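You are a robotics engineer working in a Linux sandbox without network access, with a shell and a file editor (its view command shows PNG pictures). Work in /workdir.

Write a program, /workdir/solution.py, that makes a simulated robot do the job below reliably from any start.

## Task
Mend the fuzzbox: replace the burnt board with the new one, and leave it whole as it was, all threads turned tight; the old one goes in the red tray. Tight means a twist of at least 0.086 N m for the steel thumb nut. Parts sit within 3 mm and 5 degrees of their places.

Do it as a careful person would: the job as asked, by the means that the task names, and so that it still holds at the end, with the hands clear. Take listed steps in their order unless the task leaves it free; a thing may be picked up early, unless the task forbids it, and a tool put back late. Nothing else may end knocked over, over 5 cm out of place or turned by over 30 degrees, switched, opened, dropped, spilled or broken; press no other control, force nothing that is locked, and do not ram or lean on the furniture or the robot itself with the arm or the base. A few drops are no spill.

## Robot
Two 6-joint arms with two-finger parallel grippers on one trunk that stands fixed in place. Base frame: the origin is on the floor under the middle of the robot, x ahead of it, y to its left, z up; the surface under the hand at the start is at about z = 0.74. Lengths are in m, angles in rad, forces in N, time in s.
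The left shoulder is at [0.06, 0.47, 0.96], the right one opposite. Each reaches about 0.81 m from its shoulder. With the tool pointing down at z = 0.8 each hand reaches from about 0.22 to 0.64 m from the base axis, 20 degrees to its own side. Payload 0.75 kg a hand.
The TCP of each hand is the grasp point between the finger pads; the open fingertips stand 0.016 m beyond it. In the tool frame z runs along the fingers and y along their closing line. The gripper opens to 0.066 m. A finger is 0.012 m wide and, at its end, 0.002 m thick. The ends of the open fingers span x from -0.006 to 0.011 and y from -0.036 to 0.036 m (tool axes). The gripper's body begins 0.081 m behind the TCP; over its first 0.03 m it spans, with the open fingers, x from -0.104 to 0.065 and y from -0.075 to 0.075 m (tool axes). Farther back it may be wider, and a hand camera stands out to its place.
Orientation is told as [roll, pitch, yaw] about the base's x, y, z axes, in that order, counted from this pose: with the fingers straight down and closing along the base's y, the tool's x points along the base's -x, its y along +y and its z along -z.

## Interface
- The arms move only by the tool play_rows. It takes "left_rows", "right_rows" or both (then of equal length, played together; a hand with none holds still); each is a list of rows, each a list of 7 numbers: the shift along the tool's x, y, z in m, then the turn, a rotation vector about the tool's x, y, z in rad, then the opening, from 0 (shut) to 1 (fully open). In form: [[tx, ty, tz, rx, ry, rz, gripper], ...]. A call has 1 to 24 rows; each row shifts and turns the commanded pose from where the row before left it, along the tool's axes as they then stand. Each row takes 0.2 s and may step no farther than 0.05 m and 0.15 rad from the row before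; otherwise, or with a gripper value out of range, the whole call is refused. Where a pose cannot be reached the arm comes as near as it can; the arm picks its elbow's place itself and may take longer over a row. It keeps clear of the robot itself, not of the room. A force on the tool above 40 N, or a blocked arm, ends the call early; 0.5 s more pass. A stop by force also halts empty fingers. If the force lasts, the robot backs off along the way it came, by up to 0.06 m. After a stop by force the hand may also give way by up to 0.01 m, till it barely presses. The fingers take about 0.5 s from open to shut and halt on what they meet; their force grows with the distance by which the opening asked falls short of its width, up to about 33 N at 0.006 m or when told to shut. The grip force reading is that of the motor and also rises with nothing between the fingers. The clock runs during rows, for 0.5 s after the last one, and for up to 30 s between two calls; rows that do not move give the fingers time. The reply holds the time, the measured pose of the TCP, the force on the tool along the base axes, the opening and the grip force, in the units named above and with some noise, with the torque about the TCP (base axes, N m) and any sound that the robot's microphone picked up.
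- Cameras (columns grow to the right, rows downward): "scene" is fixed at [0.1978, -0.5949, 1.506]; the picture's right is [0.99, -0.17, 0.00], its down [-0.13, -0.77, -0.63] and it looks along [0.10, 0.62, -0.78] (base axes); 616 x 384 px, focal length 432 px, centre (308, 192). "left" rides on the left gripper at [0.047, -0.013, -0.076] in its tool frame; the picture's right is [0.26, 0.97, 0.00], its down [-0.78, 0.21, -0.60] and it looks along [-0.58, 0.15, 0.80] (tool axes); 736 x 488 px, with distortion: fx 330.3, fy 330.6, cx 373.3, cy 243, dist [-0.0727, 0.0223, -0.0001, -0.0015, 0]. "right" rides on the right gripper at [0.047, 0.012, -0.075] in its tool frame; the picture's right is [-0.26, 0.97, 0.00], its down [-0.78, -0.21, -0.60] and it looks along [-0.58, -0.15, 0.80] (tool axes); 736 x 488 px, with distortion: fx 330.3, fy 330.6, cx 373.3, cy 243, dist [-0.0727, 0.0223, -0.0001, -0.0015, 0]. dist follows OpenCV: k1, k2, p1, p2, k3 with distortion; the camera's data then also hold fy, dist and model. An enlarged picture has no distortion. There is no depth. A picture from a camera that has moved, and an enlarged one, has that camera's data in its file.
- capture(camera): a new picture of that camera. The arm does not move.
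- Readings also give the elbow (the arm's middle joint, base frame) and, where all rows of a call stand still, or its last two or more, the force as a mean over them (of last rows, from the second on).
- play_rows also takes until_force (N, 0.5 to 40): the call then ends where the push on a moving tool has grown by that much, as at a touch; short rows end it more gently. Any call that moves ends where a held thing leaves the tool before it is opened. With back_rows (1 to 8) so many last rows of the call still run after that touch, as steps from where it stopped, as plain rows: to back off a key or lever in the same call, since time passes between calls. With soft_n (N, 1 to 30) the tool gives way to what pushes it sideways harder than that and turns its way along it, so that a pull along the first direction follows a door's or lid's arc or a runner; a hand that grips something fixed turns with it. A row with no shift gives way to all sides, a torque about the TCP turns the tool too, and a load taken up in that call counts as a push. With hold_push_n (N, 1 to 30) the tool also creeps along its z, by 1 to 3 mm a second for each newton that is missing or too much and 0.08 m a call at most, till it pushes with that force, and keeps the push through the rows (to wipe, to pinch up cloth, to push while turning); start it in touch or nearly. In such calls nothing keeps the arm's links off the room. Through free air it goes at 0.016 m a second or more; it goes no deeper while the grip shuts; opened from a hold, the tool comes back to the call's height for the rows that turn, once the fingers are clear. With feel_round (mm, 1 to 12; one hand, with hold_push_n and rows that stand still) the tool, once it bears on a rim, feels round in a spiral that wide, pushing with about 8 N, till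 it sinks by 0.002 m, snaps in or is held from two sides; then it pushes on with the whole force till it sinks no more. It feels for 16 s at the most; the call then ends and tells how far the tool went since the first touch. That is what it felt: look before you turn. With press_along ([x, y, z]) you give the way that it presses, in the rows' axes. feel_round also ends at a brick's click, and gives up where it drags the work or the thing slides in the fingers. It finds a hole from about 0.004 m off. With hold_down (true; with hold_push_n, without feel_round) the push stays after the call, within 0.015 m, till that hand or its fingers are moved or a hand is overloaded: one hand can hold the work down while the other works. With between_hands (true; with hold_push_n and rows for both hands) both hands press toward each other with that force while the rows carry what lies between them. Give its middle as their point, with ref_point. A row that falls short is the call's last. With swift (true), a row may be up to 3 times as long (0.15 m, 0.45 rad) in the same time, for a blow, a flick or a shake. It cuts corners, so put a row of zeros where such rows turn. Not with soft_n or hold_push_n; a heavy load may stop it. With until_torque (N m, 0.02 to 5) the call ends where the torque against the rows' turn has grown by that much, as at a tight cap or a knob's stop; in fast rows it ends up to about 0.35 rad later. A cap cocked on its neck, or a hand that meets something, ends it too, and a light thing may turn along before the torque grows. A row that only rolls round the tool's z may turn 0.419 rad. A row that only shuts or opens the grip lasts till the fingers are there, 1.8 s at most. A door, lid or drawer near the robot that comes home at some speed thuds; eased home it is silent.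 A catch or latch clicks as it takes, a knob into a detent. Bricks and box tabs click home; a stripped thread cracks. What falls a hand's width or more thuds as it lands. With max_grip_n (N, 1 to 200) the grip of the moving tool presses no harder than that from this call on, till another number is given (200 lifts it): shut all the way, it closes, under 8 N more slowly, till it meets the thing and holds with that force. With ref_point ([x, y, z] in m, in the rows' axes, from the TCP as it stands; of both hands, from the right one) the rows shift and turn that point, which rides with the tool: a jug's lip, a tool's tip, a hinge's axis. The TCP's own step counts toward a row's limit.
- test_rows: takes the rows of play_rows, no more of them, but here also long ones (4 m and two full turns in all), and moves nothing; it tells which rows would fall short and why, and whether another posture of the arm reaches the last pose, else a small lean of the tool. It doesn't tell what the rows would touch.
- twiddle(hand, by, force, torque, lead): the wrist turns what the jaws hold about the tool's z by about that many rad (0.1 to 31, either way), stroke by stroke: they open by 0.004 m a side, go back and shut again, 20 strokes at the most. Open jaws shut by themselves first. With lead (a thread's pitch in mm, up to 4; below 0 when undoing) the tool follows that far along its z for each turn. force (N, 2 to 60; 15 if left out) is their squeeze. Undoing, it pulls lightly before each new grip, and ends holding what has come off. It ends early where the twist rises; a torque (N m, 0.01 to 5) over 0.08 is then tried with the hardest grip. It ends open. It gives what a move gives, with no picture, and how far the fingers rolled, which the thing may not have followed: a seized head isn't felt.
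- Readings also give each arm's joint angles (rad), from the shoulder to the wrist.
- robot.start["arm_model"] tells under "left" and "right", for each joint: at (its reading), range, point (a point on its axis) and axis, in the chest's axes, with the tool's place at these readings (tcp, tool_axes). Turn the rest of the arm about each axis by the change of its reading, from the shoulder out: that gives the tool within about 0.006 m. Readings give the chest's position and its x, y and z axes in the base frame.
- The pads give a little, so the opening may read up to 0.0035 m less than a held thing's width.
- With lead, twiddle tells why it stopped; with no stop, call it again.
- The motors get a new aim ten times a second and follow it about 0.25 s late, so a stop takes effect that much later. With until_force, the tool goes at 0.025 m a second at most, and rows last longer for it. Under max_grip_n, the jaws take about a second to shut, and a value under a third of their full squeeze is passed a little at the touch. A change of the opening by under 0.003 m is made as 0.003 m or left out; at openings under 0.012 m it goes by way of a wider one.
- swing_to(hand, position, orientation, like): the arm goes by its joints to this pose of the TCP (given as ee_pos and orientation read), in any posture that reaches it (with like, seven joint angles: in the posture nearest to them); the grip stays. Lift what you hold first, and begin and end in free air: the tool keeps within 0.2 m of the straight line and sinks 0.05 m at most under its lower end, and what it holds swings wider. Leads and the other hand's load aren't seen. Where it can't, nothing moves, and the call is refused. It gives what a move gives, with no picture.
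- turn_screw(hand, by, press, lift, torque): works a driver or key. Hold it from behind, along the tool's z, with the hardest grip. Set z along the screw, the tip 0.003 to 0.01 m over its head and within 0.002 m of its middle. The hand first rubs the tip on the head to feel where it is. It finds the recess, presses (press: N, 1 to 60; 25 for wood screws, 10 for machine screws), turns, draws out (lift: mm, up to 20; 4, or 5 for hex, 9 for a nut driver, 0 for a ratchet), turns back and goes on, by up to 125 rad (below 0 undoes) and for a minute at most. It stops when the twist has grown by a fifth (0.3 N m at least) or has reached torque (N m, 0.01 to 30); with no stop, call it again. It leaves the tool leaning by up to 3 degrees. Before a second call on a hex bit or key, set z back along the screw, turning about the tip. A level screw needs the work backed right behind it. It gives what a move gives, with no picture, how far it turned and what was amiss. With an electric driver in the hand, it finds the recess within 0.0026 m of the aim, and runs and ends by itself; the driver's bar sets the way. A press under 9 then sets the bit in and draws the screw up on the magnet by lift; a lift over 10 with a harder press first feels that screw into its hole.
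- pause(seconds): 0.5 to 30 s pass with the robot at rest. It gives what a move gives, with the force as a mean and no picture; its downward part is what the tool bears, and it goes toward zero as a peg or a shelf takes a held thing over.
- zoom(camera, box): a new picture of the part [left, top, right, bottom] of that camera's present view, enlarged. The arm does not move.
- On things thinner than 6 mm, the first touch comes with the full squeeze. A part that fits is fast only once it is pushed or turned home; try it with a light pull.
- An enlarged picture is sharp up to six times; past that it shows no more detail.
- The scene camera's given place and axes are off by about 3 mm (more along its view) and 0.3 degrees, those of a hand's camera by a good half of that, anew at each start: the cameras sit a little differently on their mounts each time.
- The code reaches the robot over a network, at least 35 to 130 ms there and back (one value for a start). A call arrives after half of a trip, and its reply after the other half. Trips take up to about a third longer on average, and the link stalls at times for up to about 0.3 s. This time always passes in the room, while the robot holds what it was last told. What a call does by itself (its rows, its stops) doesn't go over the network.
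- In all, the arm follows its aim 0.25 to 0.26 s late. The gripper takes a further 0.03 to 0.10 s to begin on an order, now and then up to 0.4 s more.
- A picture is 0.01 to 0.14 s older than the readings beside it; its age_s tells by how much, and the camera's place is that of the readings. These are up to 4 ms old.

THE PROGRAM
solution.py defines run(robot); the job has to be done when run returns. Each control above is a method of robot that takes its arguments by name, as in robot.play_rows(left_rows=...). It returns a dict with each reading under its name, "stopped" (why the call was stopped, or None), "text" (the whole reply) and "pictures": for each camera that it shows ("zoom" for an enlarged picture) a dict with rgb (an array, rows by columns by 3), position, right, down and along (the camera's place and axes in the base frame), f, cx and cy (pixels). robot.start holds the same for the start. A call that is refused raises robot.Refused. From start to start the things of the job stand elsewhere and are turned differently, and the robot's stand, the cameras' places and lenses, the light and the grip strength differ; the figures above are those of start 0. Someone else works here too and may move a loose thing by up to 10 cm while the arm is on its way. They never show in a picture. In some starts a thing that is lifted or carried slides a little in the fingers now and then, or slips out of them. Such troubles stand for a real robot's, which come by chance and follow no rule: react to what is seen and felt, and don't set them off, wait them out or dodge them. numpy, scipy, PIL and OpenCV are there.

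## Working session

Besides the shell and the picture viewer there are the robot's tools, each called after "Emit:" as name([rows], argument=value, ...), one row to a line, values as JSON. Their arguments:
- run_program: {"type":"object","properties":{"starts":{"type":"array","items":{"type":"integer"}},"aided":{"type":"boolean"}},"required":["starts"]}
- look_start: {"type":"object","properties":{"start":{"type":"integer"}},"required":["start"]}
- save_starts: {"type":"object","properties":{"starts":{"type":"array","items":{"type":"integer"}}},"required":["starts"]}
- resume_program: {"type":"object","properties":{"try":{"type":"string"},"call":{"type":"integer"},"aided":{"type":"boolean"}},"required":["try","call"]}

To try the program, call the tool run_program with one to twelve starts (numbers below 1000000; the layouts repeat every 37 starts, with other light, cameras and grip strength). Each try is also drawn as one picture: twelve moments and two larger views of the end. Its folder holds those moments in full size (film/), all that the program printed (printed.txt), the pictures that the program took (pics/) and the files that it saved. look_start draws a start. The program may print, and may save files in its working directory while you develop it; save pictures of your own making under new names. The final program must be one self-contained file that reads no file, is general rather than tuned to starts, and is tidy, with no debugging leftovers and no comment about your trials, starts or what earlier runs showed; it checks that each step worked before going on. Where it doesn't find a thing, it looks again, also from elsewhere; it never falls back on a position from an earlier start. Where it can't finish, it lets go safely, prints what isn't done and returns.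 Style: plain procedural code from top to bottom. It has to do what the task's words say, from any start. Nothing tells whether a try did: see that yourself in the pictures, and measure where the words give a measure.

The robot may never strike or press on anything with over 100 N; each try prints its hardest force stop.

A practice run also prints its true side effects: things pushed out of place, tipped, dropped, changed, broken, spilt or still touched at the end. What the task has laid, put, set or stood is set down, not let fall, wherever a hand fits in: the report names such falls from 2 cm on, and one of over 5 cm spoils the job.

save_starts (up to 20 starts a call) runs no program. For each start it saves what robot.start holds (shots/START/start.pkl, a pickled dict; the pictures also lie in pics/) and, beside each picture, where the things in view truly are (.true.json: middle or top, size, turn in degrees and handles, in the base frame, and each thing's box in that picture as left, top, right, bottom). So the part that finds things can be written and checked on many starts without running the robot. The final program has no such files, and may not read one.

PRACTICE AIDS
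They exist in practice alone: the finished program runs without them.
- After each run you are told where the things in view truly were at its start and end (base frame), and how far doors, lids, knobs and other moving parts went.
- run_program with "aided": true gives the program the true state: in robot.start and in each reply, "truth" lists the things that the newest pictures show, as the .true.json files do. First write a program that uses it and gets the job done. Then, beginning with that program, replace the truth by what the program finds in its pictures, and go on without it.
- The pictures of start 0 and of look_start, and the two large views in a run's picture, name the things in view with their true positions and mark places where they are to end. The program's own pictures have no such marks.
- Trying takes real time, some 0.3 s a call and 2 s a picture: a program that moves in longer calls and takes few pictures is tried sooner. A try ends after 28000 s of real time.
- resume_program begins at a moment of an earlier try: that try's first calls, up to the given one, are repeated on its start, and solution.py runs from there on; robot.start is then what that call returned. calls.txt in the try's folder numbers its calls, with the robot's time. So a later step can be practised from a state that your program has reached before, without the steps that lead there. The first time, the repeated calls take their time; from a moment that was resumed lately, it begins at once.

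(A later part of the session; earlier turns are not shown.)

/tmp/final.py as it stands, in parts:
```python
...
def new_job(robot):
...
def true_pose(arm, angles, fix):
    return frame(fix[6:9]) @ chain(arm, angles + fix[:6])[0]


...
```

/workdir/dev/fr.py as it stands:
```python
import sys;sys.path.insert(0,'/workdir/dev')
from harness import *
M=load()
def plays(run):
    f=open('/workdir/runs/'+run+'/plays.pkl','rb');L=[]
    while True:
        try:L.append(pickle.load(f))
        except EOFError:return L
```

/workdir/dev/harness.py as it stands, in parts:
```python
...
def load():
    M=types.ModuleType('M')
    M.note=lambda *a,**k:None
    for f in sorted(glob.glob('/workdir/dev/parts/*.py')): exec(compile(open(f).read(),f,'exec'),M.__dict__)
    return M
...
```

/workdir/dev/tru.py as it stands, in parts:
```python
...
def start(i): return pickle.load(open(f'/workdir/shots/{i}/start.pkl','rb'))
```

```bash
cd /workdir/dev; cat > /tmp/t.py <<'E'
import sys;sys.path.insert(0,'/workdir/dev')
from fr import *
r='/workdir/runs/040_start76';run=os.path.basename(r)
class R: start=pickle.load(open(r+'/start.pkl','rb'))
job=M.new_job(R)
for p in plays(run):
    if 620<=p['n']<=672 and p['hand']=='left':
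        arm=job.arms[0];T=lambda q:(M.true_pose(arm,q,p['fix'])[:3,3]*1e3).round()
        print(p['n'],p['who'][1][:9],p['q1'].round(2),T(p['q1']),None if p['want'] is None else T(p['want']),'sag',(p['sag']*1e3).round(),'q3',p['raw'][2])
E
python3 /tmp/t.py; grep "out of reach\|short\|blocked" ../runs/040_start76/log.txt | cut -c1-330 | head
```

```text
620 lower_in [ 1.02  1.23  0.43 -0.12  1.56 -0.77] [381. -24. 778.] [380. -23. 772.] sag [ -1.  -9. -39.  -0.  14.  -5.] q3 0.0
621 lower_in [ 1.02  1.22  0.46 -0.12  1.54 -0.77] [380. -23. 776.] [381. -24. 778.] sag [ -1.  -9. -39.  -0.  14.  -5.] q3 0.0
622 push_home [ 1.02  1.2   0.49 -0.12  1.52 -0.77] [380. -23. 777.] [380. -23. 776.] sag [ -1.  -9. -39.  -0.  14.  -5.] q3 0.0
623 push_home [ 1.02  1.2   0.49 -0.12  1.52 -0.77] [380. -23. 777.] [380. -23. 776.] sag [ -1.  -9. -39.  -0.  14.  -5.] q3 0.0
624 push_home [ 1.02  1.19  0.5  -0.12  1.51 -0.77] [380. -23. 777.] [380. -23. 776.] sag [ -1.  -9. -39.  -0.  14.  -5.] q3 0.0
625 push_home [ 1.02  1.19  0.5  -0.12  1.51 -0.77] [380. -23. 777.] [380. -23. 776.] sag [ -1.  -9. -39.  -0.  14.  -5.] q3 0.0
626 push_home [ 1.02  1.17  0.56 -0.12  1.47 -0.77] [380. -23. 776.] [380. -23. 776.] sag [ -1.  -9. -39.  -0.  14.  -5.] q3 0.0
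627 let_go [ 1.02  1.17  0.56 -0.12  1.47 -0.77] [380. -23. 776.] [380. -23. 776.] sag [ -1.  -9. -39.  -0.  14.  -5.] q3 0.0
628 let_go [ 1.02  1.17  0.55 -0.12  1.46 -0.77] [384. -22. 776.] None sag [ -1.  -9. -39.  -0.  14.  -5.] q3 0.0
629 withdraw [ 1.02  1.18  0.54 -0.12  1.55 -0.77] [376.  -9. 775.] [384. -22. 811.] sag [ -1.  -9. -39.  -0.  14.  -5.] q3 0.0
631 travel [ 0.97  0.99  0.79  0.01  1.53 -0.01] [362.  16. 812.] [371.   5. 855.] sag [ -1.  -9. -39.  -0.  14.  -5.] q3 0.0
634 travel [ 1.    0.96  0.84  0.04  1.48 -0.85] [343.   3. 814.] [352.  -9. 867.] sag [ -1.  -9. -39.  -0.  14.  -5.] q3 0.0
637 travel [ 0.64  0.93  1.   -0.03  1.61  0.02] [443. 189. 794.] [454. 172. 834.] sag [ -1.  -9. -39.  -0.  14.  -5.] q3 0.0
640 travel [ 0.6   0.76  1.41  0.02  1.11 -1.49] [440. 200. 768.] [451. 183. 806.] sag [ -1.  -9. -39.  -0.  14.  -5.] q3 0.0
643 travel [ 0.6   0.77  1.41  0.02  1.1  -1.48] [440. 198. 760.] [451. 181. 796.] sag [ -1.  -9. -39.  -0.  14.  -5.] q3 0.0
644 descend [ 0.6   0.78  1.4   0.02  1.09 -1.49] [443. 196. 760.] [451. 181. 782.] sag [ -1.  -9. -39.  -0.  14.  -5.] q3 0.0
645 descend [ 0.6   0.77  1.41  0.02  1.07 -1.48] [444. 196. 760.] [451. 181. 772.] sag [ -1.  -9. -39.  -0.  14.  -5.] q3 0.0
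646 descend [ 0.6   0.77  1.41  0.02  1.07 -1.49] [446. 194. 760.] [451. 181. 766.] sag [ -1.  -9. -39.  -0.  14.  -5.] q3 0.0
647 grasp [ 0.6   0.78  1.41  0.03  1.04 -1.5 ] [451. 192. 759.] None sag [ -1.  -9. -39.  -0.  14.  -5.] q3 0.0
649 let_go [ 0.6   0.79  1.39  0.    1.06 -1.48] [453. 194. 759.] [453. 194. 759.] sag [ -1.  -9. -39.  -0.  14.  -5.] q3 0.0
650 let_go [ 0.6   0.79  1.39 -0.    1.06 -1.48] [453. 194. 759.] None sag [ -1.  -9. -39.  -0.  14.  -5.] q3 0.0
651 withdraw [ 0.6   0.72  1.39 -0.    1.14 -1.48] [452. 196. 793.] [453. 194. 794.] sag [ -1.  -9. -39.  -0.  14.  -5.] q3 0.0
652 rest [ 0.6   0.58  1.31 -0.    1.35 -1.48] [451. 197. 884.] [452. 196. 885.] sag [ -1.  -9. -39.  -0.  14.  -5.] q3 0.0
655 travel [ 0.99  0.9   0.83  0.01  1.54 -0.02] [352.   9. 854.] [354.  10. 855.] sag [ -0.  -8. -42.  -0.  16.  -5.] q3 0.0
658 travel [ 0.99  0.86  0.85  0.03  1.45 -0.89] [357.  -8. 868.] [354.  -5. 867.] sag [ -2. -11. -38.  -1.  13.  -4.] q3 0.0
661 travel [0.63 0.86 0.99 0.01 1.59 0.  ] [456. 172. 836.] [452. 172. 834.] sag [ -2. -18. -24.   1.   9.  -4.] q3 0.0
664 travel [ 0.62  0.68  1.42  0.05  1.09 -1.46] [447. 178. 807.] [446. 180. 806.] sag [  1. -19. -18.   0.   7.  -3.] q3 0.0
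667 travel [ 0.62  0.7   1.42  0.05  1.07 -1.46] [446. 178. 795.] [446. 178. 796.] sag [ -0. -20. -14.   0.   4.  -0.] q3 0.0
668 descend [ 0.62  0.72  1.43  0.05  1.03 -1.46] [447. 178. 782.] [446. 178. 782.] sag [ -0. -22. -12.  -0.   3.  -1.] q3 0.0
669 descend [ 0.62  0.73  1.43  0.05  1.01 -1.46] [447. 178. 774.] [446. 178. 772.] sag [  0. -23. -10.  -0.   4.  -1.] q3 0.0
670 descend [ 0.62  0.75  1.43  0.05  1.01 -1.47] [445. 179. 765.] [446. 178. 766.] sag [  0. -21. -11.  -0.   6.  -1.] q3 0.0
671 grasp [ 0.62  0.75  1.43  0.05  1.   -1.47] [445. 179. 765.] None sag [  0. -22. -11.  -1.   4.   2.] q3 0.0
672 pick_up [ 0.62  0.72  1.43  0.05  1.05 -1.47] [443. 181. 781.] [445. 179. 785.] sag [  0. -22. -11.  -1.   4.   2.] q3 0.0
625 901s push_home l [385.8 -17.  778.8] F [  6 -10  19] Tz -0.01 w 14.8/33 left hand out of reach, approached as far as the arm can: row 1 (row 1: joint 2 at its end (1 is at the shoulder); short by 0.005 m and 0.017 rad)
626 902s push_home l [386.2 -16.5 777.5] F [ 4 -7 29] Tz -0.13 w 15.4/33 left hand out of reach, approached as far as the arm can: row 5 (row 5: joint 2 at its end (1 is at the shoulder); short by 0.006 m and 0.017 rad) heard: snap
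```

```bash
cd /workdir/dev; ls; wc -l parts/*; cat parts/10_head.py parts/20_shapes.py
```

```text
__pycache__
an1.py
an2.py
an3.py
an4.py
an5.py
ba.py
base0.py
build.sh
crop.py
dbg.py
drops.txt
ed.py
eng.py
fing.py
fr.py
go.sh
harness.py
hdr.py
kin.py
lay.py
lg.sh
lint.py
main.py
mont.py
parts
parts_v1
parts_v2
parts_v3
rng.sh
sh1.py
show.py
sm.sh
tips.py
tips2.py
tru.py
vis0.py
x1.py
   99 parts/10_head.py
  107 parts/20_shapes.py
  233 parts/30_arm.py
  141 parts/40_vis.py
  206 parts/50_find.py
  182 parts/60_hand.py
  364 parts/70_job.py
 1332 total
"""Mend the fuzzbox: take it apart, swap the board and put it together again.

Poses are 4 x 4 matrices in the base frame. A thing's shape is a list of convex
solids, whose outlines are fitted to the edges in the hand cameras' pictures.
"""
from types import SimpleNamespace

import cv2
import numpy as np
from numpy.linalg import inv, norm
from scipy.optimize import least_squares
from scipy.spatial.transform import Rotation

X, Y, Z = np.eye(3)
DOWN = np.diag([-1.0, 1.0, -1.0])  # tool axes with the fingers straight down
JOINTS = [0, 1, 3, 4, 5, 6]
STICTION = np.array([0.0045, 0.013, 0.007, 0.002, 0.003, 0.005])  # rad that a joint trails its command
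STIFFNESS = np.array([80.0, 245.0, 215.0, 58.0, 92.0, 40.0])  # N m for each rad that it is held back
REACH = 0.565  # shoulder to wrist, with the elbow still well bent
WRIST = 0.2  # wrist to TCP
TIP = 0.016  # TCP to fingertips
PINCH = np.array([0.002, 0, 0.010])  # where the pads take hold, in tool axes
NEAREST = 0.28  # least x at which a hand gets down to the table beside the robot's stand
SPAN = 0.066  # full opening
TABLE = 0.74
DECK = TABLE + 0.043  # top face of the cover on the closed box
THREAD = 0.0046  # how far a nut rises before it is free
LEAD = 0.0008 / (2 * np.pi)  # and how far for each rad
TIGHT = 0.086  # twist at which a nut counts as tight
STROKE = 5.5  # turn of the wrist for each grip on a nut
TRAVEL = 0.865  # height of the TCP between places


# ---------------------------------------------------------------- geometry

def turn(vector):
    return cv2.Rodrigues(np.asarray(vector, float))[0]


def turn_vector(matrix):
    return Rotation.from_matrix(matrix[:3, :3]).as_rotvec()


def frame(place=(0, 0, 0), axes=None):
    pose = np.eye(4)
    pose[:3, 3] = place
    if axes is not None:
        pose[:3, :3] = axes
    return pose


def level(place, yaw=0.0):
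    return frame(place, turn(yaw * Z))


def yaw_of(pose):
    return np.arctan2(pose[1, 0], pose[0, 0])


def wrap(angle):
    return (angle + np.pi) % (2 * np.pi) - np.pi


def carry(pose, points):
    return np.asarray(points, float) @ pose[:3, :3].T + pose[:3, 3]


def difference(pose, other):
    """Shift and turn vector that lead from other to pose."""
    return np.r_[pose[:3, 3] - other[:3, 3], turn_vector(pose @ inv(other))]


def nudge(pose, change):
    return frame(pose[:3, 3] + change[:3], turn(change[3:]) @ pose[:3, :3])


def raised(pose, height):
    return frame(height * Z) @ pose


def prism(plan, *heights):
    return np.array([[x, y, z] for z in heights for x, y in plan])


def circle(radius, x=0.0, y=0.0):
    return [(x + radius * np.cos(a), y + radius * np.sin(a)) for a in np.arange(32) * np.pi / 16]


def oblong(length, width, radius=0.0, x=0.0, y=0.0):
    arc = np.linspace(0, np.pi / 2, 4 if radius else 1)
    return [(x + i * (length / 2 - radius * (1 - np.cos(a))), y + j * (width / 2 - radius * (1 - np.sin(a))))
            for i in (-1, 1) for j in (-1, 1) for a in arc]


def require(condition, trouble):
    if not condition:
        raise RuntimeError(trouble)


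# ---------------------------------------------------------------- shapes
# A shape lists its solids from front to back, each as (points, cue, traits...). The cue tells how the
# logarithms of red, green and blue step up across the outline, going in; a solid without one only hides
# what follows. Of a "top" solid only the upper edge counts, and what follows a "hollow" one lies inside it.

CUES = {"pink": (1, -2, 1), "green": (-1, 2, -1), "warm": (1.5, 0, -1.5), "red": (1.5, -1.5, 0),
        "pale": (-2, 1, 1.5), "dark": (-0.4, -0.4, -0.4), "sooty": (-2.5, 2, 0), "black": (-1.5, 0.3, 0.3),
        "any": (0, 0, 0)}

# The box's frame lies in the middle of the cover's top face, y toward the knobs.
STUDS = [(-0.057, -0.014), (0.057, -0.014)]
SHAFTS = [(-0.024, 0.038), (0.024, 0.038)]
SWITCH = (0.0, -0.030)

BUTTON = [(prism(circle(0.0063, *SWITCH), 0.023), "green"), (prism(circle(0.009, *SWITCH), 0, 0.023), None)]
CLOSED = BUTTON + [(np.vstack([prism(oblong(0.145, 0.12), 0), prism(oblong(0.143, 0.118), -0.04)]), "pink", "top")]
COVER = BUTTON + [(prism(oblong(0.145, 0.12), -0.003, 0), "pink")]
PINS = [(prism(circle(0.0035, *at), -0.035, 0.014), None) for at in STUDS + SHAFTS]
FLOOR = prism(oblong(0.1342, 0.1091, 0.003), -0.0352)
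CASE = PINS + [(prism(circle(0.0085, *at), -0.035, -0.011), None) for at in SHAFTS] + [
    (prism(oblong(0.1452, 0.12, 0.006), -0.04, -0.0041), "pink", "top", "hollow"), (FLOOR, None, "hollow"),
    (prism(oblong(0.139, 0.1145, 0.003), -0.0025), "green", "hollow"), (FLOOR, "green")]
NUT = [(prism(circle(0.0106), 0.0125), "pale", "hollow"), (prism(circle(0.0028), 0.013), "dark")]
KNOB = [(prism(circle(0.0088), 0.016), "pale"), (prism(circle(0.0097), 0.0006, 0.0147), "any")]
FITTED_NUT = [(prism(circle(0.0106), 0.0125), "green"), (prism(circle(0.011), 0, 0.013), None)]
STUD_TIP = [(np.vstack([prism(circle(0.0018), 0.0125), prism(circle(0.0023), 0, 0.01)]), "green")]
SHAFT_TIP = [(prism(circle(0.002), 0.0147), "green")]
FITTED_KNOB = [(prism(circle(0.0097), 0.0006, 0.0147), "green")]
TRAY = [(prism(oblong(0.14, 0.11, 0.0075), 0.003, 0.0225), "warm", "top")]

HANDLE = prism(oblong(0.0196, 0.0156), 0.0096, 0.0242)
PLATE = prism(oblong(0.0759, 0.0459), 0.008, 0.0096)
CAPACITORS = [(prism(circle(0.004, 0.028, y), 0.0096, 0.018), None) for y in (-0.012, 0.012)]
RESISTORS = [(prism(oblong(0.009, 0.003, 0.001, -0.028, y), 0.0116), "red") for y in (-0.015, -0.005, 0.005, 0.015)]
NEW_BOARD = [(HANDLE, "warm")] + CAPACITORS + RESISTORS + [(PLATE, "green")]
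BURNT_BOARD = [(HANDLE, None)] + CAPACITORS + [(PLATE, "black")]
BURNT_BOARD_ON_RED = BURNT_BOARD[:-1] + [(PLATE, "sooty")]

# One finger with a margin, as two solids; y counts from its pad.
FINGER = [np.array([(0.009, -0.001, 0.019), (-0.0035, -0.001, 0.019), (0.009, 0.003, 0.019), (-0.014, -0.001, -0.06),
                    (0.025, -0.001, -0.06), (0.025, 0.036, -0.06), (-0.014, 0.036, -0.06)]),
          np.array([(0.021, 0.014, -0.028), (0.021, 0.03, -0.028), (0.028, 0.05, -0.045), (-0.02, 0.03, -0.03),
                    (-0.02, 0.05, -0.06), (0.028, 0.0, -0.06), (0.028, 0.05, -0.06)])]

# The ends of the two open fingers, exactly.
FINGER_END = np.vstack([prism(oblong(0.0098, 0.0018, 0, 0.0034, 0.0009), 0.0166),
                        prism(oblong(0.0182, 0.0097, 0, 0.0035, 0.00485), -0.0034)])
FINGER_ROOT = prism(oblong(0.0202, 0.0117, 0, 0.0035, 0.00485), -0.02, -0.0024)
FINGERTIPS = [((solid + SPAN / 2 * Y) * [1, side, 1], cue)
              for side in (1, -1) for solid, cue in ((FINGER_ROOT, None), (FINGER_END, "black"))]


def shifted(shape, pose):
    return [(carry(pose, solid), *facts) for solid, *facts in shape]


# ---------------------------------------------------------------- things

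def new_thing(name, shape, size, level_z=TABLE, pinch=(0, 0, 0), **facts):
    """size is the thing's length and width, level_z the height of its frame when it stands on the table."""
    return SimpleNamespace(name=name, shape=shape, size=size, level_z=level_z, round=size[0] == size[1],
                           pinch=np.array(pinch), pose=None, spot=None, fitted=False, dropped_by=None, **facts)


def new_part(name, shape, size, seat, pinch, width, depth, fitted_shape=(), pin=(), level_z=TABLE):
    """seat is the part's place in the box's frame and depth how far above it the part begins to go in.
    It is gripped at pinch, in its own frame, and the opening then reads width."""
    part = new_thing(name, shape, size, level_z, pinch, seat=frame(seat), width=width, depth=depth,
                     fitted_shape=fitted_shape, pin=shifted(pin, frame([*seat[:2], 0])), in_hand=None, rise=0.0)
    part.fitted = True
    return part


def new_job(robot):
    job = SimpleNamespace(
        robot=robot, arms=[new_arm(robot, "left"), new_arm(robot, "right")],
        box=new_thing("the fuzzbox", None, (0.151, 0.12), DECK),
        tray=new_thing("the red tray", TRAY, (0.14, 0.11)),
        knobs=[new_part(f"the {side} knob", KNOB, (0.02, 0.02), (*at, 0.002), (0, 0, 0.009), 0.018, 0.013,
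                        FITTED_KNOB, SHAFT_TIP)
               for side, at in zip(("left", "right"), SHAFTS)],
        nuts=[new_part(f"the {side} nut", NUT, (0.022, 0.022), (*at, 0), (0, 0, 0.0095), 0.02, 0.0084,
                       FITTED_NUT, STUD_TIP)
              for side, at in zip(("left", "right"), STUDS)],
        cover=new_part("the cover", COVER, (0.145, 0.12), (0, 0, 0), (*SWITCH, 0.014), 0.012, 0.017,
                       level_z=TABLE + 0.003),
        burnt=new_part("the burnt board", BURNT_BOARD, (0.076, 0.046), (0, -0.02, -0.036), (0, 0, 0.019), 0.015, 0.008),
        spare=new_part("the new board", NEW_BOARD, (0.076, 0.046), (0, -0.02, -0.036), (0, 0, 0.019), 0.015, 0.008))
    job.things = [job.box, job.tray, *job.knobs, *job.nuts, job.cover, job.burnt, job.spare]
    job.arms[0].other, job.arms[1].other = job.arms[::-1]
    set_fitted(job, job.spare, False)
    return job


def set_fitted(job, part, fitted):
    if fitted and not part.fitted:
        part.spot = None
    part.fitted = fitted
    on_top = [solid for small in job.nuts + job.knobs if small.fitted
              for solid in shifted(small.fitted_shape, small.seat)]
    job.box.shape = on_top + CLOSED if job.cover.fitted else CASE


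def pose_of(job, thing):
    return job.box.pose @ thing.seat if thing.fitted else thing.pose
```

```bash
cd /workdir/dev; cat parts/30_arm.py
```

```text
# ---------------------------------------------------------------- arms

def new_arm(robot, name):
    """Everything known of one arm. fix holds what calibration finds: offsets of
    the six joints, a shift of the base, and a shift and turn of the camera."""
    model, chest = robot.start["arm_model"][name], np.array(robot.start["chest position"])
    axes = np.array(model["axis"])[JOINTS]
    arm = SimpleNamespace(
        robot=robot, name=name, side=1 if name == "left" else -1, zero=np.array(model["at"])[JOINTS],
        points=np.array(model["point"])[JOINTS] + chest, axes=axes / norm(axes, axis=1)[:, None],
        tool=frame(model["tcp"] + chest, Rotation.from_matrix(np.transpose(model["tool_axes"])).as_matrix()),
        fix=np.zeros(15), lead=np.zeros(6), sag=np.array([0, -0.014, -0.008, 0, 0, 0]), opening=SPAN,
        tips=np.zeros((0, 3)), bare=0, held=None, pressing=False, snapped=False, at_rest=False)
    arm.mount = inv(read_pose(arm, robot.start)) @ camera_pose(robot.start["pictures"][name])
    take_readings(arm, robot.start)
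    arm.command = chain(arm, arm.angles + arm.sag)[0]
    return arm


def read_pose(arm, reply):
    axes = Rotation.from_euler("xyz", reply[arm.name + "_orientation"]).as_matrix() @ DOWN
    return frame(reply[arm.name + "_ee_pos"], axes)


def camera_pose(picture):
    axes = np.transpose([picture[key] for key in ("right", "down", "along")])
    return frame(picture["position"], Rotation.from_matrix(axes).as_matrix())


def chain(arm, angles):
    """The tool's pose as the robot reckons it at these joint angles, and its Jacobian."""
    pose, points, axes = np.eye(4), [], []
    for point, axis, angle in zip(arm.points, arm.axes, angles - arm.zero):
        points.append(carry(pose, point))
        axes.append(pose[:3, :3] @ axis)
        spin = turn(axis * angle)
        pose = pose @ frame(point - spin @ point, spin)
    pose = pose @ arm.tool
    return pose, np.hstack([np.cross(axes, pose[:3, 3] - points), axes]).T


def true_pose(arm, angles, fix):
    return frame(fix[6:9]) @ chain(arm, angles + fix[:6])[0]


def true_camera(arm, angles, fix):
    return true_pose(arm, angles, fix) @ nudge(arm.mount, fix[9:])


def angles_at(arm, reading, rough):
    """Joint angles near the rough ones that agree with a pose as it was read."""
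    pose, rates = chain(arm, rough)
    weight = np.array([20, 20, 20, 2, 2, 2])
    rates = rates * weight[:, None]
    return rough + np.linalg.solve(rates.T @ rates + np.eye(6), rates.T @ (difference(reading, pose) * weight))


def angles_for(arm, goal, angles):
    """Joint angles that truly put the tool at goal, or as near as the elbow allows."""
    for _ in range(25):
        pose, rates = chain(arm, angles + arm.fix[:6])
        weight = np.array([1, 1, 1, 0.05, 0.05, 0.05])
        miss, rates = difference(goal, frame(arm.fix[6:9]) @ pose) * weight, rates * weight[:, None]
        step = np.linalg.lstsq(rates, miss, rcond=None)[0]
        if angles[2] + step[2] < 0.42:
            bend, column = 0.42 - angles[2], rates[:, 2].copy()
            rates[:, 2] = 0
            step = np.linalg.lstsq(rates, miss - bend * column, rcond=None)[0]
            step[2] = bend
        angles = angles + step * 0.3 / max(0.3, np.abs(step).max())
        if np.abs(step).max() < 1e-4:
            break
    return angles


def take_readings(arm, reply):
    arm.angles = angles_at(arm, read_pose(arm, reply), np.array(reply[arm.name + "_joint angles"])[JOINTS])
    arm.pose = true_pose(arm, arm.angles, arm.fix)
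    arm.width = reply[arm.name + "_gripper_width"]
    arm.snapped |= "snap" in reply["text"]


def play(arm, commands, **options):
    """Send these commanded poses, with more between them where a row would be too long."""
    rows = []
    for command in commands:
        start, way = arm.command, difference(command, arm.command)
        only_rolls = norm(way[:3]) + norm(np.cross(way[3:], start[:3, 2])) < 1e-7
        count = int(max(norm(way[:3]) / 0.048, norm(way[3:]) / (0.41 if only_rolls else 0.145))) + 1
        for share in np.arange(1, count + 1) / count:
            step = inv(arm.command) @ nudge(start, way * share)
            rows.append(np.r_[step[:3, 3], turn_vector(step), arm.opening / SPAN].round(7).tolist())
            arm.command = nudge(start, way * share)
    arm.at_rest = False
    for first in range(0, len(rows), 24):
        reply = arm.robot.play_rows(**{arm.name + "_rows": rows[first:first + 24]}, **options)
        take_readings(arm, reply)
        if reply["stopped"]:
            for either in (arm, arm.other):
                take_readings(either, reply)
                either.command, either.at_rest = chain(either, either.angles + either.sag)[0], False
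            require("torque grew" in reply["text"], f"the {arm.name} hand was stopped: {reply['stopped']}")
            break
        if "out of reach" in reply["text"]:
            arm.command = chain(arm, arm.angles + arm.sag + arm.lead)[0]
            break
    return reply


def move(arm, *goals, stride=0.03, free=True, **options):
    """Go through the goals in straight lines. Each joint's command runs ahead by its
    friction; in free air, what is missed at the end corrects the following moves."""
    pose, angles, commands = arm.pose, arm.angles, []
    for goal in goals:
        spin = (facing(arm, goal) - facing(arm, pose)) * np.r_[0, 0, 0, Z]
        way = difference(nudge(goal, -spin), pose)
        count = int(max(norm(way[:3]) / stride, norm((way + spin)[3:]) / 0.12)) + 1
        shares = list(np.arange(1, count + 1) / count)
        if goal is goals[-1] and norm(way[:3]) > 0.008 * count:
            shares[-1:] = [1 - 0.4 / count, 1 - 0.12 / count, 1]
        for share in shares:
            following = angles_for(arm, nudge(nudge(pose, way * share), spin * share), angles)
            arm.lead = np.clip(arm.lead + 2.5 * (following - angles), -STICTION, STICTION)
            angles = following
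            commands.append(chain(arm, angles + arm.lead + arm.sag)[0])
        pose = goal
    reply = play(arm, commands, **options)
    if free and np.abs(angles - arm.angles).max() < 0.04:
        arm.sag = arm.sag + 0.5 * (angles - arm.angles)
    return reply


def swing(arm, goal):
    """Go to the goal joint by joint, which also leads through a straight wrist and sets the command anew."""
    bearing = heading(arm, carry(goal, -WRIST * Z))
    twist = facing(arm, goal) - bearing
    seeds = [np.array([-arm.side * bearing, 0.3, 1.8, 0, bend, arm.side * twist]) for bend in (1.0, -0.8)]
    angles = min((angles_for(arm, goal, seed) for seed in seeds), key=lambda found: abs(found[3]))
    command = chain(arm, angles + arm.sag)[0]
    reply = arm.robot.swing_to(hand=arm.name, position=command[:3, 3].tolist(), like=np.insert(angles, 2, 0).tolist(),
                               orientation=Rotation.from_matrix(command[:3, :3] @ DOWN).as_euler("xyz").tolist())
    take_readings(arm, reply)
    arm.command = chain(arm, arm.angles)[0] if reply["stopped"] else command
    arm.lead, arm.at_rest = np.zeros(6), False
    require(not reply["stopped"], f"the {arm.name} hand was stopped: {reply['stopped']}")


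def grip(arm, opening, **options):
    arm.opening = min(opening, SPAN)
    return play(arm, [arm.command], **options)


def roll(arm, angle, pace=0.4, **options):
    """Turn the wrist alone, clockwise as seen from above."""
    angles = np.linspace(0, angle, int(abs(angle) / pace) + 2)[1:]
    return play(arm, [arm.command @ frame(axes=turn(between * Z)) for between in angles], **options)


def bear(arm, angles, force, **options):
    """Push with this force on what holds the hand at these joint angles."""
    arm.lead = np.zeros(6)
    command = chain(arm, angles + arm.sag + chain(arm, angles)[1][:3].T @ force / STIFFNESS)[0]
    way = difference(command, arm.command)
    count = int(norm(way[:3]) / 0.006) + 1
    return play(arm, [nudge(arm.command, way * k / count) for k in range(1, count + 1)], **options)


def heading(arm, place):
    """The yaw that points from the shoulder to this place."""
    away = place[:2] - arm.points[1][:2]
    return np.arctan2(away[1], away[0])


def facing(arm, pose):
    """The hand's yaw, counted so that the wrist's roll stays within its range."""
    bearing = heading(arm, carry(pose, -WRIST * Z))
    return bearing + wrap(np.arctan2(-pose[0, 1], pose[1, 1]) - bearing)


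def stretch(arm, pose):
    return norm(carry(pose, -WRIST * Z) - arm.points[1] - arm.fix[6:9])


def best_arm(job, *poses):
    """The arm that gets to all of these poses most easily."""
    return min(job.arms, key=lambda arm: max(norm(pose[:2, 3] - arm.points[1][:2]) for pose in poses))


def hand_pose(place, yaw, lean=0.0):
    """Fingers down, the camera looking along yaw, the fingertips leant that way."""
    return frame(place, turn(yaw * Z) @ turn(-lean * Y) @ DOWN)


def travel(arm, goal):
    """Go to the goal over the top of the work; a load keeps near the robot, to pass in front of the leaflet."""
    stations = [raised(pose, max(0.0, TRAVEL - pose[2, 3])) for pose in (arm.pose, goal)]
    near, far = sorted(stations, key=lambda pose: pose[0, 3])
    surplus = far[0, 3] - max(near[0, 3], 0.38)
    if arm.held and surplus > 0.02 and abs(far[1, 3] - near[1, 3]) > 0.1:
        stations.insert(1, frame(-surplus * X) @ far)
    elif norm(difference(goal, arm.pose) * [1, 1, 0, 0.1, 0.1, 0.1]) < 0.015:
        stations = []
    move(arm, *stations, goal)


def descend(arm, goal):
    travel(arm, raised(goal, 0.03))
    for height in (0.016, 0.006, 0):
        move(arm, raised(goal, height), stride=0.004)


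def rest(arm):
    """Take the hand out of the other one's way."""
    if arm.pressing:
        bear(arm, arm.angles, 0 * Z)
        clear = raised(arm.pose @ frame(-0.08 * Z), 0.055)
        move(arm, raised(arm.pose, 0.01), raised(arm.pose @ frame(-0.05 * Z), 0.015), clear,
             frame([0, 0.08 * arm.side, 0.02]) @ clear, stride=0.015, free=False)
        arm.pressing = False
    elif arm.pose[2, 3] < TRAVEL:
        move(arm, raised(arm.pose, TRAVEL + 0.02 - arm.pose[2, 3]))
    if not arm.at_rest:
        if norm((arm.pose - arm.other.pose)[:3, 3]) < 0.15:
            move(arm, frame([0, 0.08 * arm.side, 0.03]) @ arm.pose, free=False)
        swing(arm, hand_pose([0.3, 0.38 * arm.side, 0.97], -0.4 * arm.side))
        arm.at_rest = True


def stand_back(job):
    for arm in sorted(job.arms, key=lambda either: either.pressing):
        rest(arm)
```

```bash
cd /workdir/dev; cat parts/40_vis.py
```

```text
# ---------------------------------------------------------------- pictures

def make_view(picture, pose):
    lens = np.array([[picture["f"], 0, picture["cx"]], [0, picture.get("fy", picture["f"]), picture["cy"]], [0, 0, 1]])
    rgb = np.asarray(picture["rgb"], np.float32)
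    if "dist" in picture:
        rgb = cv2.undistort(rgb, lens, np.asarray(picture["dist"], float))
    return {"rgb": cv2.GaussianBlur(rgb, (0, 0), 0.8), "lens": lens, "pose": pose,
            "free": np.ones(rgb.shape[:2], np.uint8)}


def blank_out(view, points):
    ring = cv2.convexHull(np.clip(project(view, points), -3e4, 3e4).round().astype(np.int32))
    cv2.fillConvexPoly(view["free"], ring, 0)


def look(arm):
    """A picture from the hand's camera once the arm has settled, with the fingers marked as in the way."""
    take_readings(arm, arm.robot.pause(seconds=0.5))
    picture = arm.robot.capture(camera=arm.name)["pictures"][arm.name]
    arm.angles = angles_at(arm, camera_pose(picture) @ inv(arm.mount), arm.angles)
    arm.pose = true_pose(arm, arm.angles, arm.fix)
    view = make_view(picture, true_camera(arm, arm.angles, arm.fix))
    for solid in FINGER:
        for side in (1, -1):
            blank_out(view, carry(arm.pose, (solid + arm.width / 2 * Y) * [1, side, 1]))
    return view


def project(view, points):
    rays = carry(inv(view["pose"]), points) @ view["lens"].T
    return rays[..., :2] / np.maximum(rays[..., 2:], 0.005)


def sample(image, pixels):
    grid = np.clip(pixels, -9, 9999).astype(np.float32).reshape(len(pixels), -1, 2)
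    return cv2.remap(image, grid, None, cv2.INTER_LINEAR).reshape(pixels.shape[:-1] + image.shape[2:])


def contrast(inner, outer, cues):
    step = np.log((inner + 12) / (outer + 12))
    plain = 2 * np.abs(step.mean(-1)) + 3 * norm(step - step.mean(-1, keepdims=True), axis=-1)
    return np.where(cues.any(-1), (step * cues).sum(-1), plain)


def outline(view, shape, pose):
    """Points of the shape that lie on its visible outlines, with outward normals in the picture and cues."""
    free, found = view["free"].copy(), []
    for solid, cue, *traits in shape:
        pixels = project(view, carry(pose, solid))
        ring = cv2.convexHull(pixels.astype(np.float32), returnPoints=False)[:, 0]
        if cue:
            after = np.roll(ring, -1)
            sides = pixels[after] - pixels[ring]
            lengths = norm(sides, axis=1) + 1e-9
            spans = np.minimum(lengths, 500)
            ends = np.cumsum(spans)
            count = max(12, int(ends[-1] / 5), min(32, int(ends[-1] / 3)))
            marks = (np.arange(count) + 0.5) * ends[-1] / count
            side = np.searchsorted(ends, marks)
            share = ((ends[side] - marks) / spans[side])[:, None]
            spots = solid[ring[side]] * share + solid[after[side]] * (1 - share)
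            outward = sides[side, ::-1] * [1, -1] / lengths[side, None]
            near = project(view, carry(pose, spots))[:, None] + outward[:, None] * [[-3], [0], [3]]
            seen = sample(free, near).all(1)
            if "top" in traits:
                seen &= spots[:, 2] > solid[:, 2].max() - 0.002
            found.append((spots[seen], outward[seen], np.tile(CUES[cue], (seen.sum(), 1))))
        corners = np.clip(pixels[ring], -3e4, 3e4).round().astype(np.int32)
        if "hollow" in traits:
            free &= cv2.polylines(cv2.fillConvexPoly(np.zeros_like(free), corners, 1), [corners], True, 1, 9)
        else:
            cv2.fillConvexPoly(free, corners, 0)
    return [np.vstack(column) for column in zip(*found)]


def find_edges(view, pixels, normals, cues, reach):
    """How far along each normal the likeliest edge lies, and how much to trust it."""
    steps = np.arange(-reach - 2, reach + 2.1, 0.5)
    spots = pixels[:, None] + normals[:, None] * steps[:, None]
    along = normals[:, None, ::-1] * [1.5, -1.5]
    colours = sum(sample(view["rgb"], spots + k * along) for k in (-1, 0, 1)) / 3
    free = sample(view["free"], spots + along * 2) & sample(view["free"], spots - along * 2)
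    strength = contrast(colours[:, :-8], colours[:, 8:], cues[:, None]) * free[:, :-8] * free[:, 8:]
    slope = norm(colours[:, 6:-2] - colours[:, 2:-6], axis=-1)
    peak = (slope[:, 1:-1] >= slope[:, :-2]) & (slope[:, 1:-1] > slope[:, 2:])
    offsets = steps[5:-5]
    merit = peak * np.tanh(strength[:, 1:-1] / 0.6) * np.exp(-0.7 * (offsets / reach) ** 2)
    best, rows = merit.argmax(1), np.arange(len(pixels))
    before, at, after = (slope[rows, best + k] for k in range(3))
    shift = offsets[best] + np.clip(0.25 * (after - before) / np.maximum(2 * at - before - after, 1e-6), -0.25, 0.25)
    return shift, np.clip((merit[rows, best] - 0.12) / 0.3, 0, 1)


def fit(view, shape, guess, slack, reaches=(12, 8, 5, 3, 3)):
    """Move the shape onto the picture's edges, held near the guess by slack (its likely
    error in shift and turn). Gives the pose and the share of the outline that lies on edges."""
    pose, stiffness = guess, np.diag(1 / np.square(slack))
    for reach in reaches:
        points, normals, cues = outline(view, shape, pose)
        if len(points) < 10:
            return pose, 0.0
        pixels = project(view, carry(pose, points))
        shift, trust = find_edges(view, pixels, normals, cues, reach)
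        edges = pixels + normals * shift[:, None]
        for scale in (0.5, 0.3, 0.2):
            placed = carry(pose, points)
            pixels = project(view, placed)
            miss = ((edges - pixels) * normals).sum(1)
            pull = np.stack([((project(view, placed + 1e-5 * axis) - pixels) * normals).sum(1) / 1e-5
                             for axis in (X, Y, Z)], 1)
            rates = np.hstack([pull, np.cross(placed - pose[:3, 3], pull)])
            weight = trust / (1 + (miss / (reach * scale)) ** 2) ** 2 / (reach / 3) ** 2
            pose = nudge(pose, np.linalg.solve(rates.T @ (rates * weight[:, None]) + stiffness,
                                               rates.T @ (weight * miss) - stiffness @ difference(pose, guess)))
    in_glare = sample(view["rgb"], pixels[:, None] + normals[:, None] * [[-2], [2]]).min((1, 2)) > 215
    return pose, np.sum(trust * (np.abs(miss) < 1.2) * ~in_glare) / (len(miss) - 0.7 * in_glare.sum() + 5)


def sweep(view, shape, guess, span, step, yaws, count):
    """The level shifts and turns of the guess whose outlines show the most contrast."""
    ticks = np.arange(-span, span + step / 2, step)
    shifts = np.stack(np.meshgrid(ticks, ticks, [0.0], indexing="ij"), -1).reshape(-1, 3)
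    margin = max(2.0, 0.8 * step * view["lens"][0, 0] / norm(guess[:3, 3] - view["pose"][:3, 3]))
    whole = dict(view, free=np.ones((1500, 1500), np.uint8), lens=view["lens"].copy())
    whole["lens"][:2, 2] += 750 - project(view, guess[:3, 3])
    hits = []
    for yaw in yaws:
        pose = nudge(guess, np.r_[0, 0, 0, yaw * Z])
        points, normals, cues = outline(whole, shape, pose)
        keep = slice(None, None, 1 + len(points) // 100)
        pixels = project(view, carry(pose, points[keep])[:, None] + shifts)
        inner, outer = pixels - margin * normals[keep, None], pixels + margin * normals[keep, None]
        free = sample(view["free"], inner) & sample(view["free"], outer)
        gain = np.tanh(contrast(sample(view["rgb"], inner), sample(view["rgb"], outer), cues[keep, None]) / 0.5)
        score = ((gain * free).sum(0) / (0.7 * free.sum(0) + 0.3 * len(free))).astype(np.float32)
        tops = np.flatnonzero(score == cv2.dilate(score.reshape(len(ticks), -1), np.ones((5, 5))).ravel())
        hits += [(score[k], frame(shifts[k]) @ pose) for k in tops[np.argsort(-score[tops])[:count]]]
    return [pose for _, pose in sorted(hits, key=lambda hit: -hit[0])[:count]]
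```

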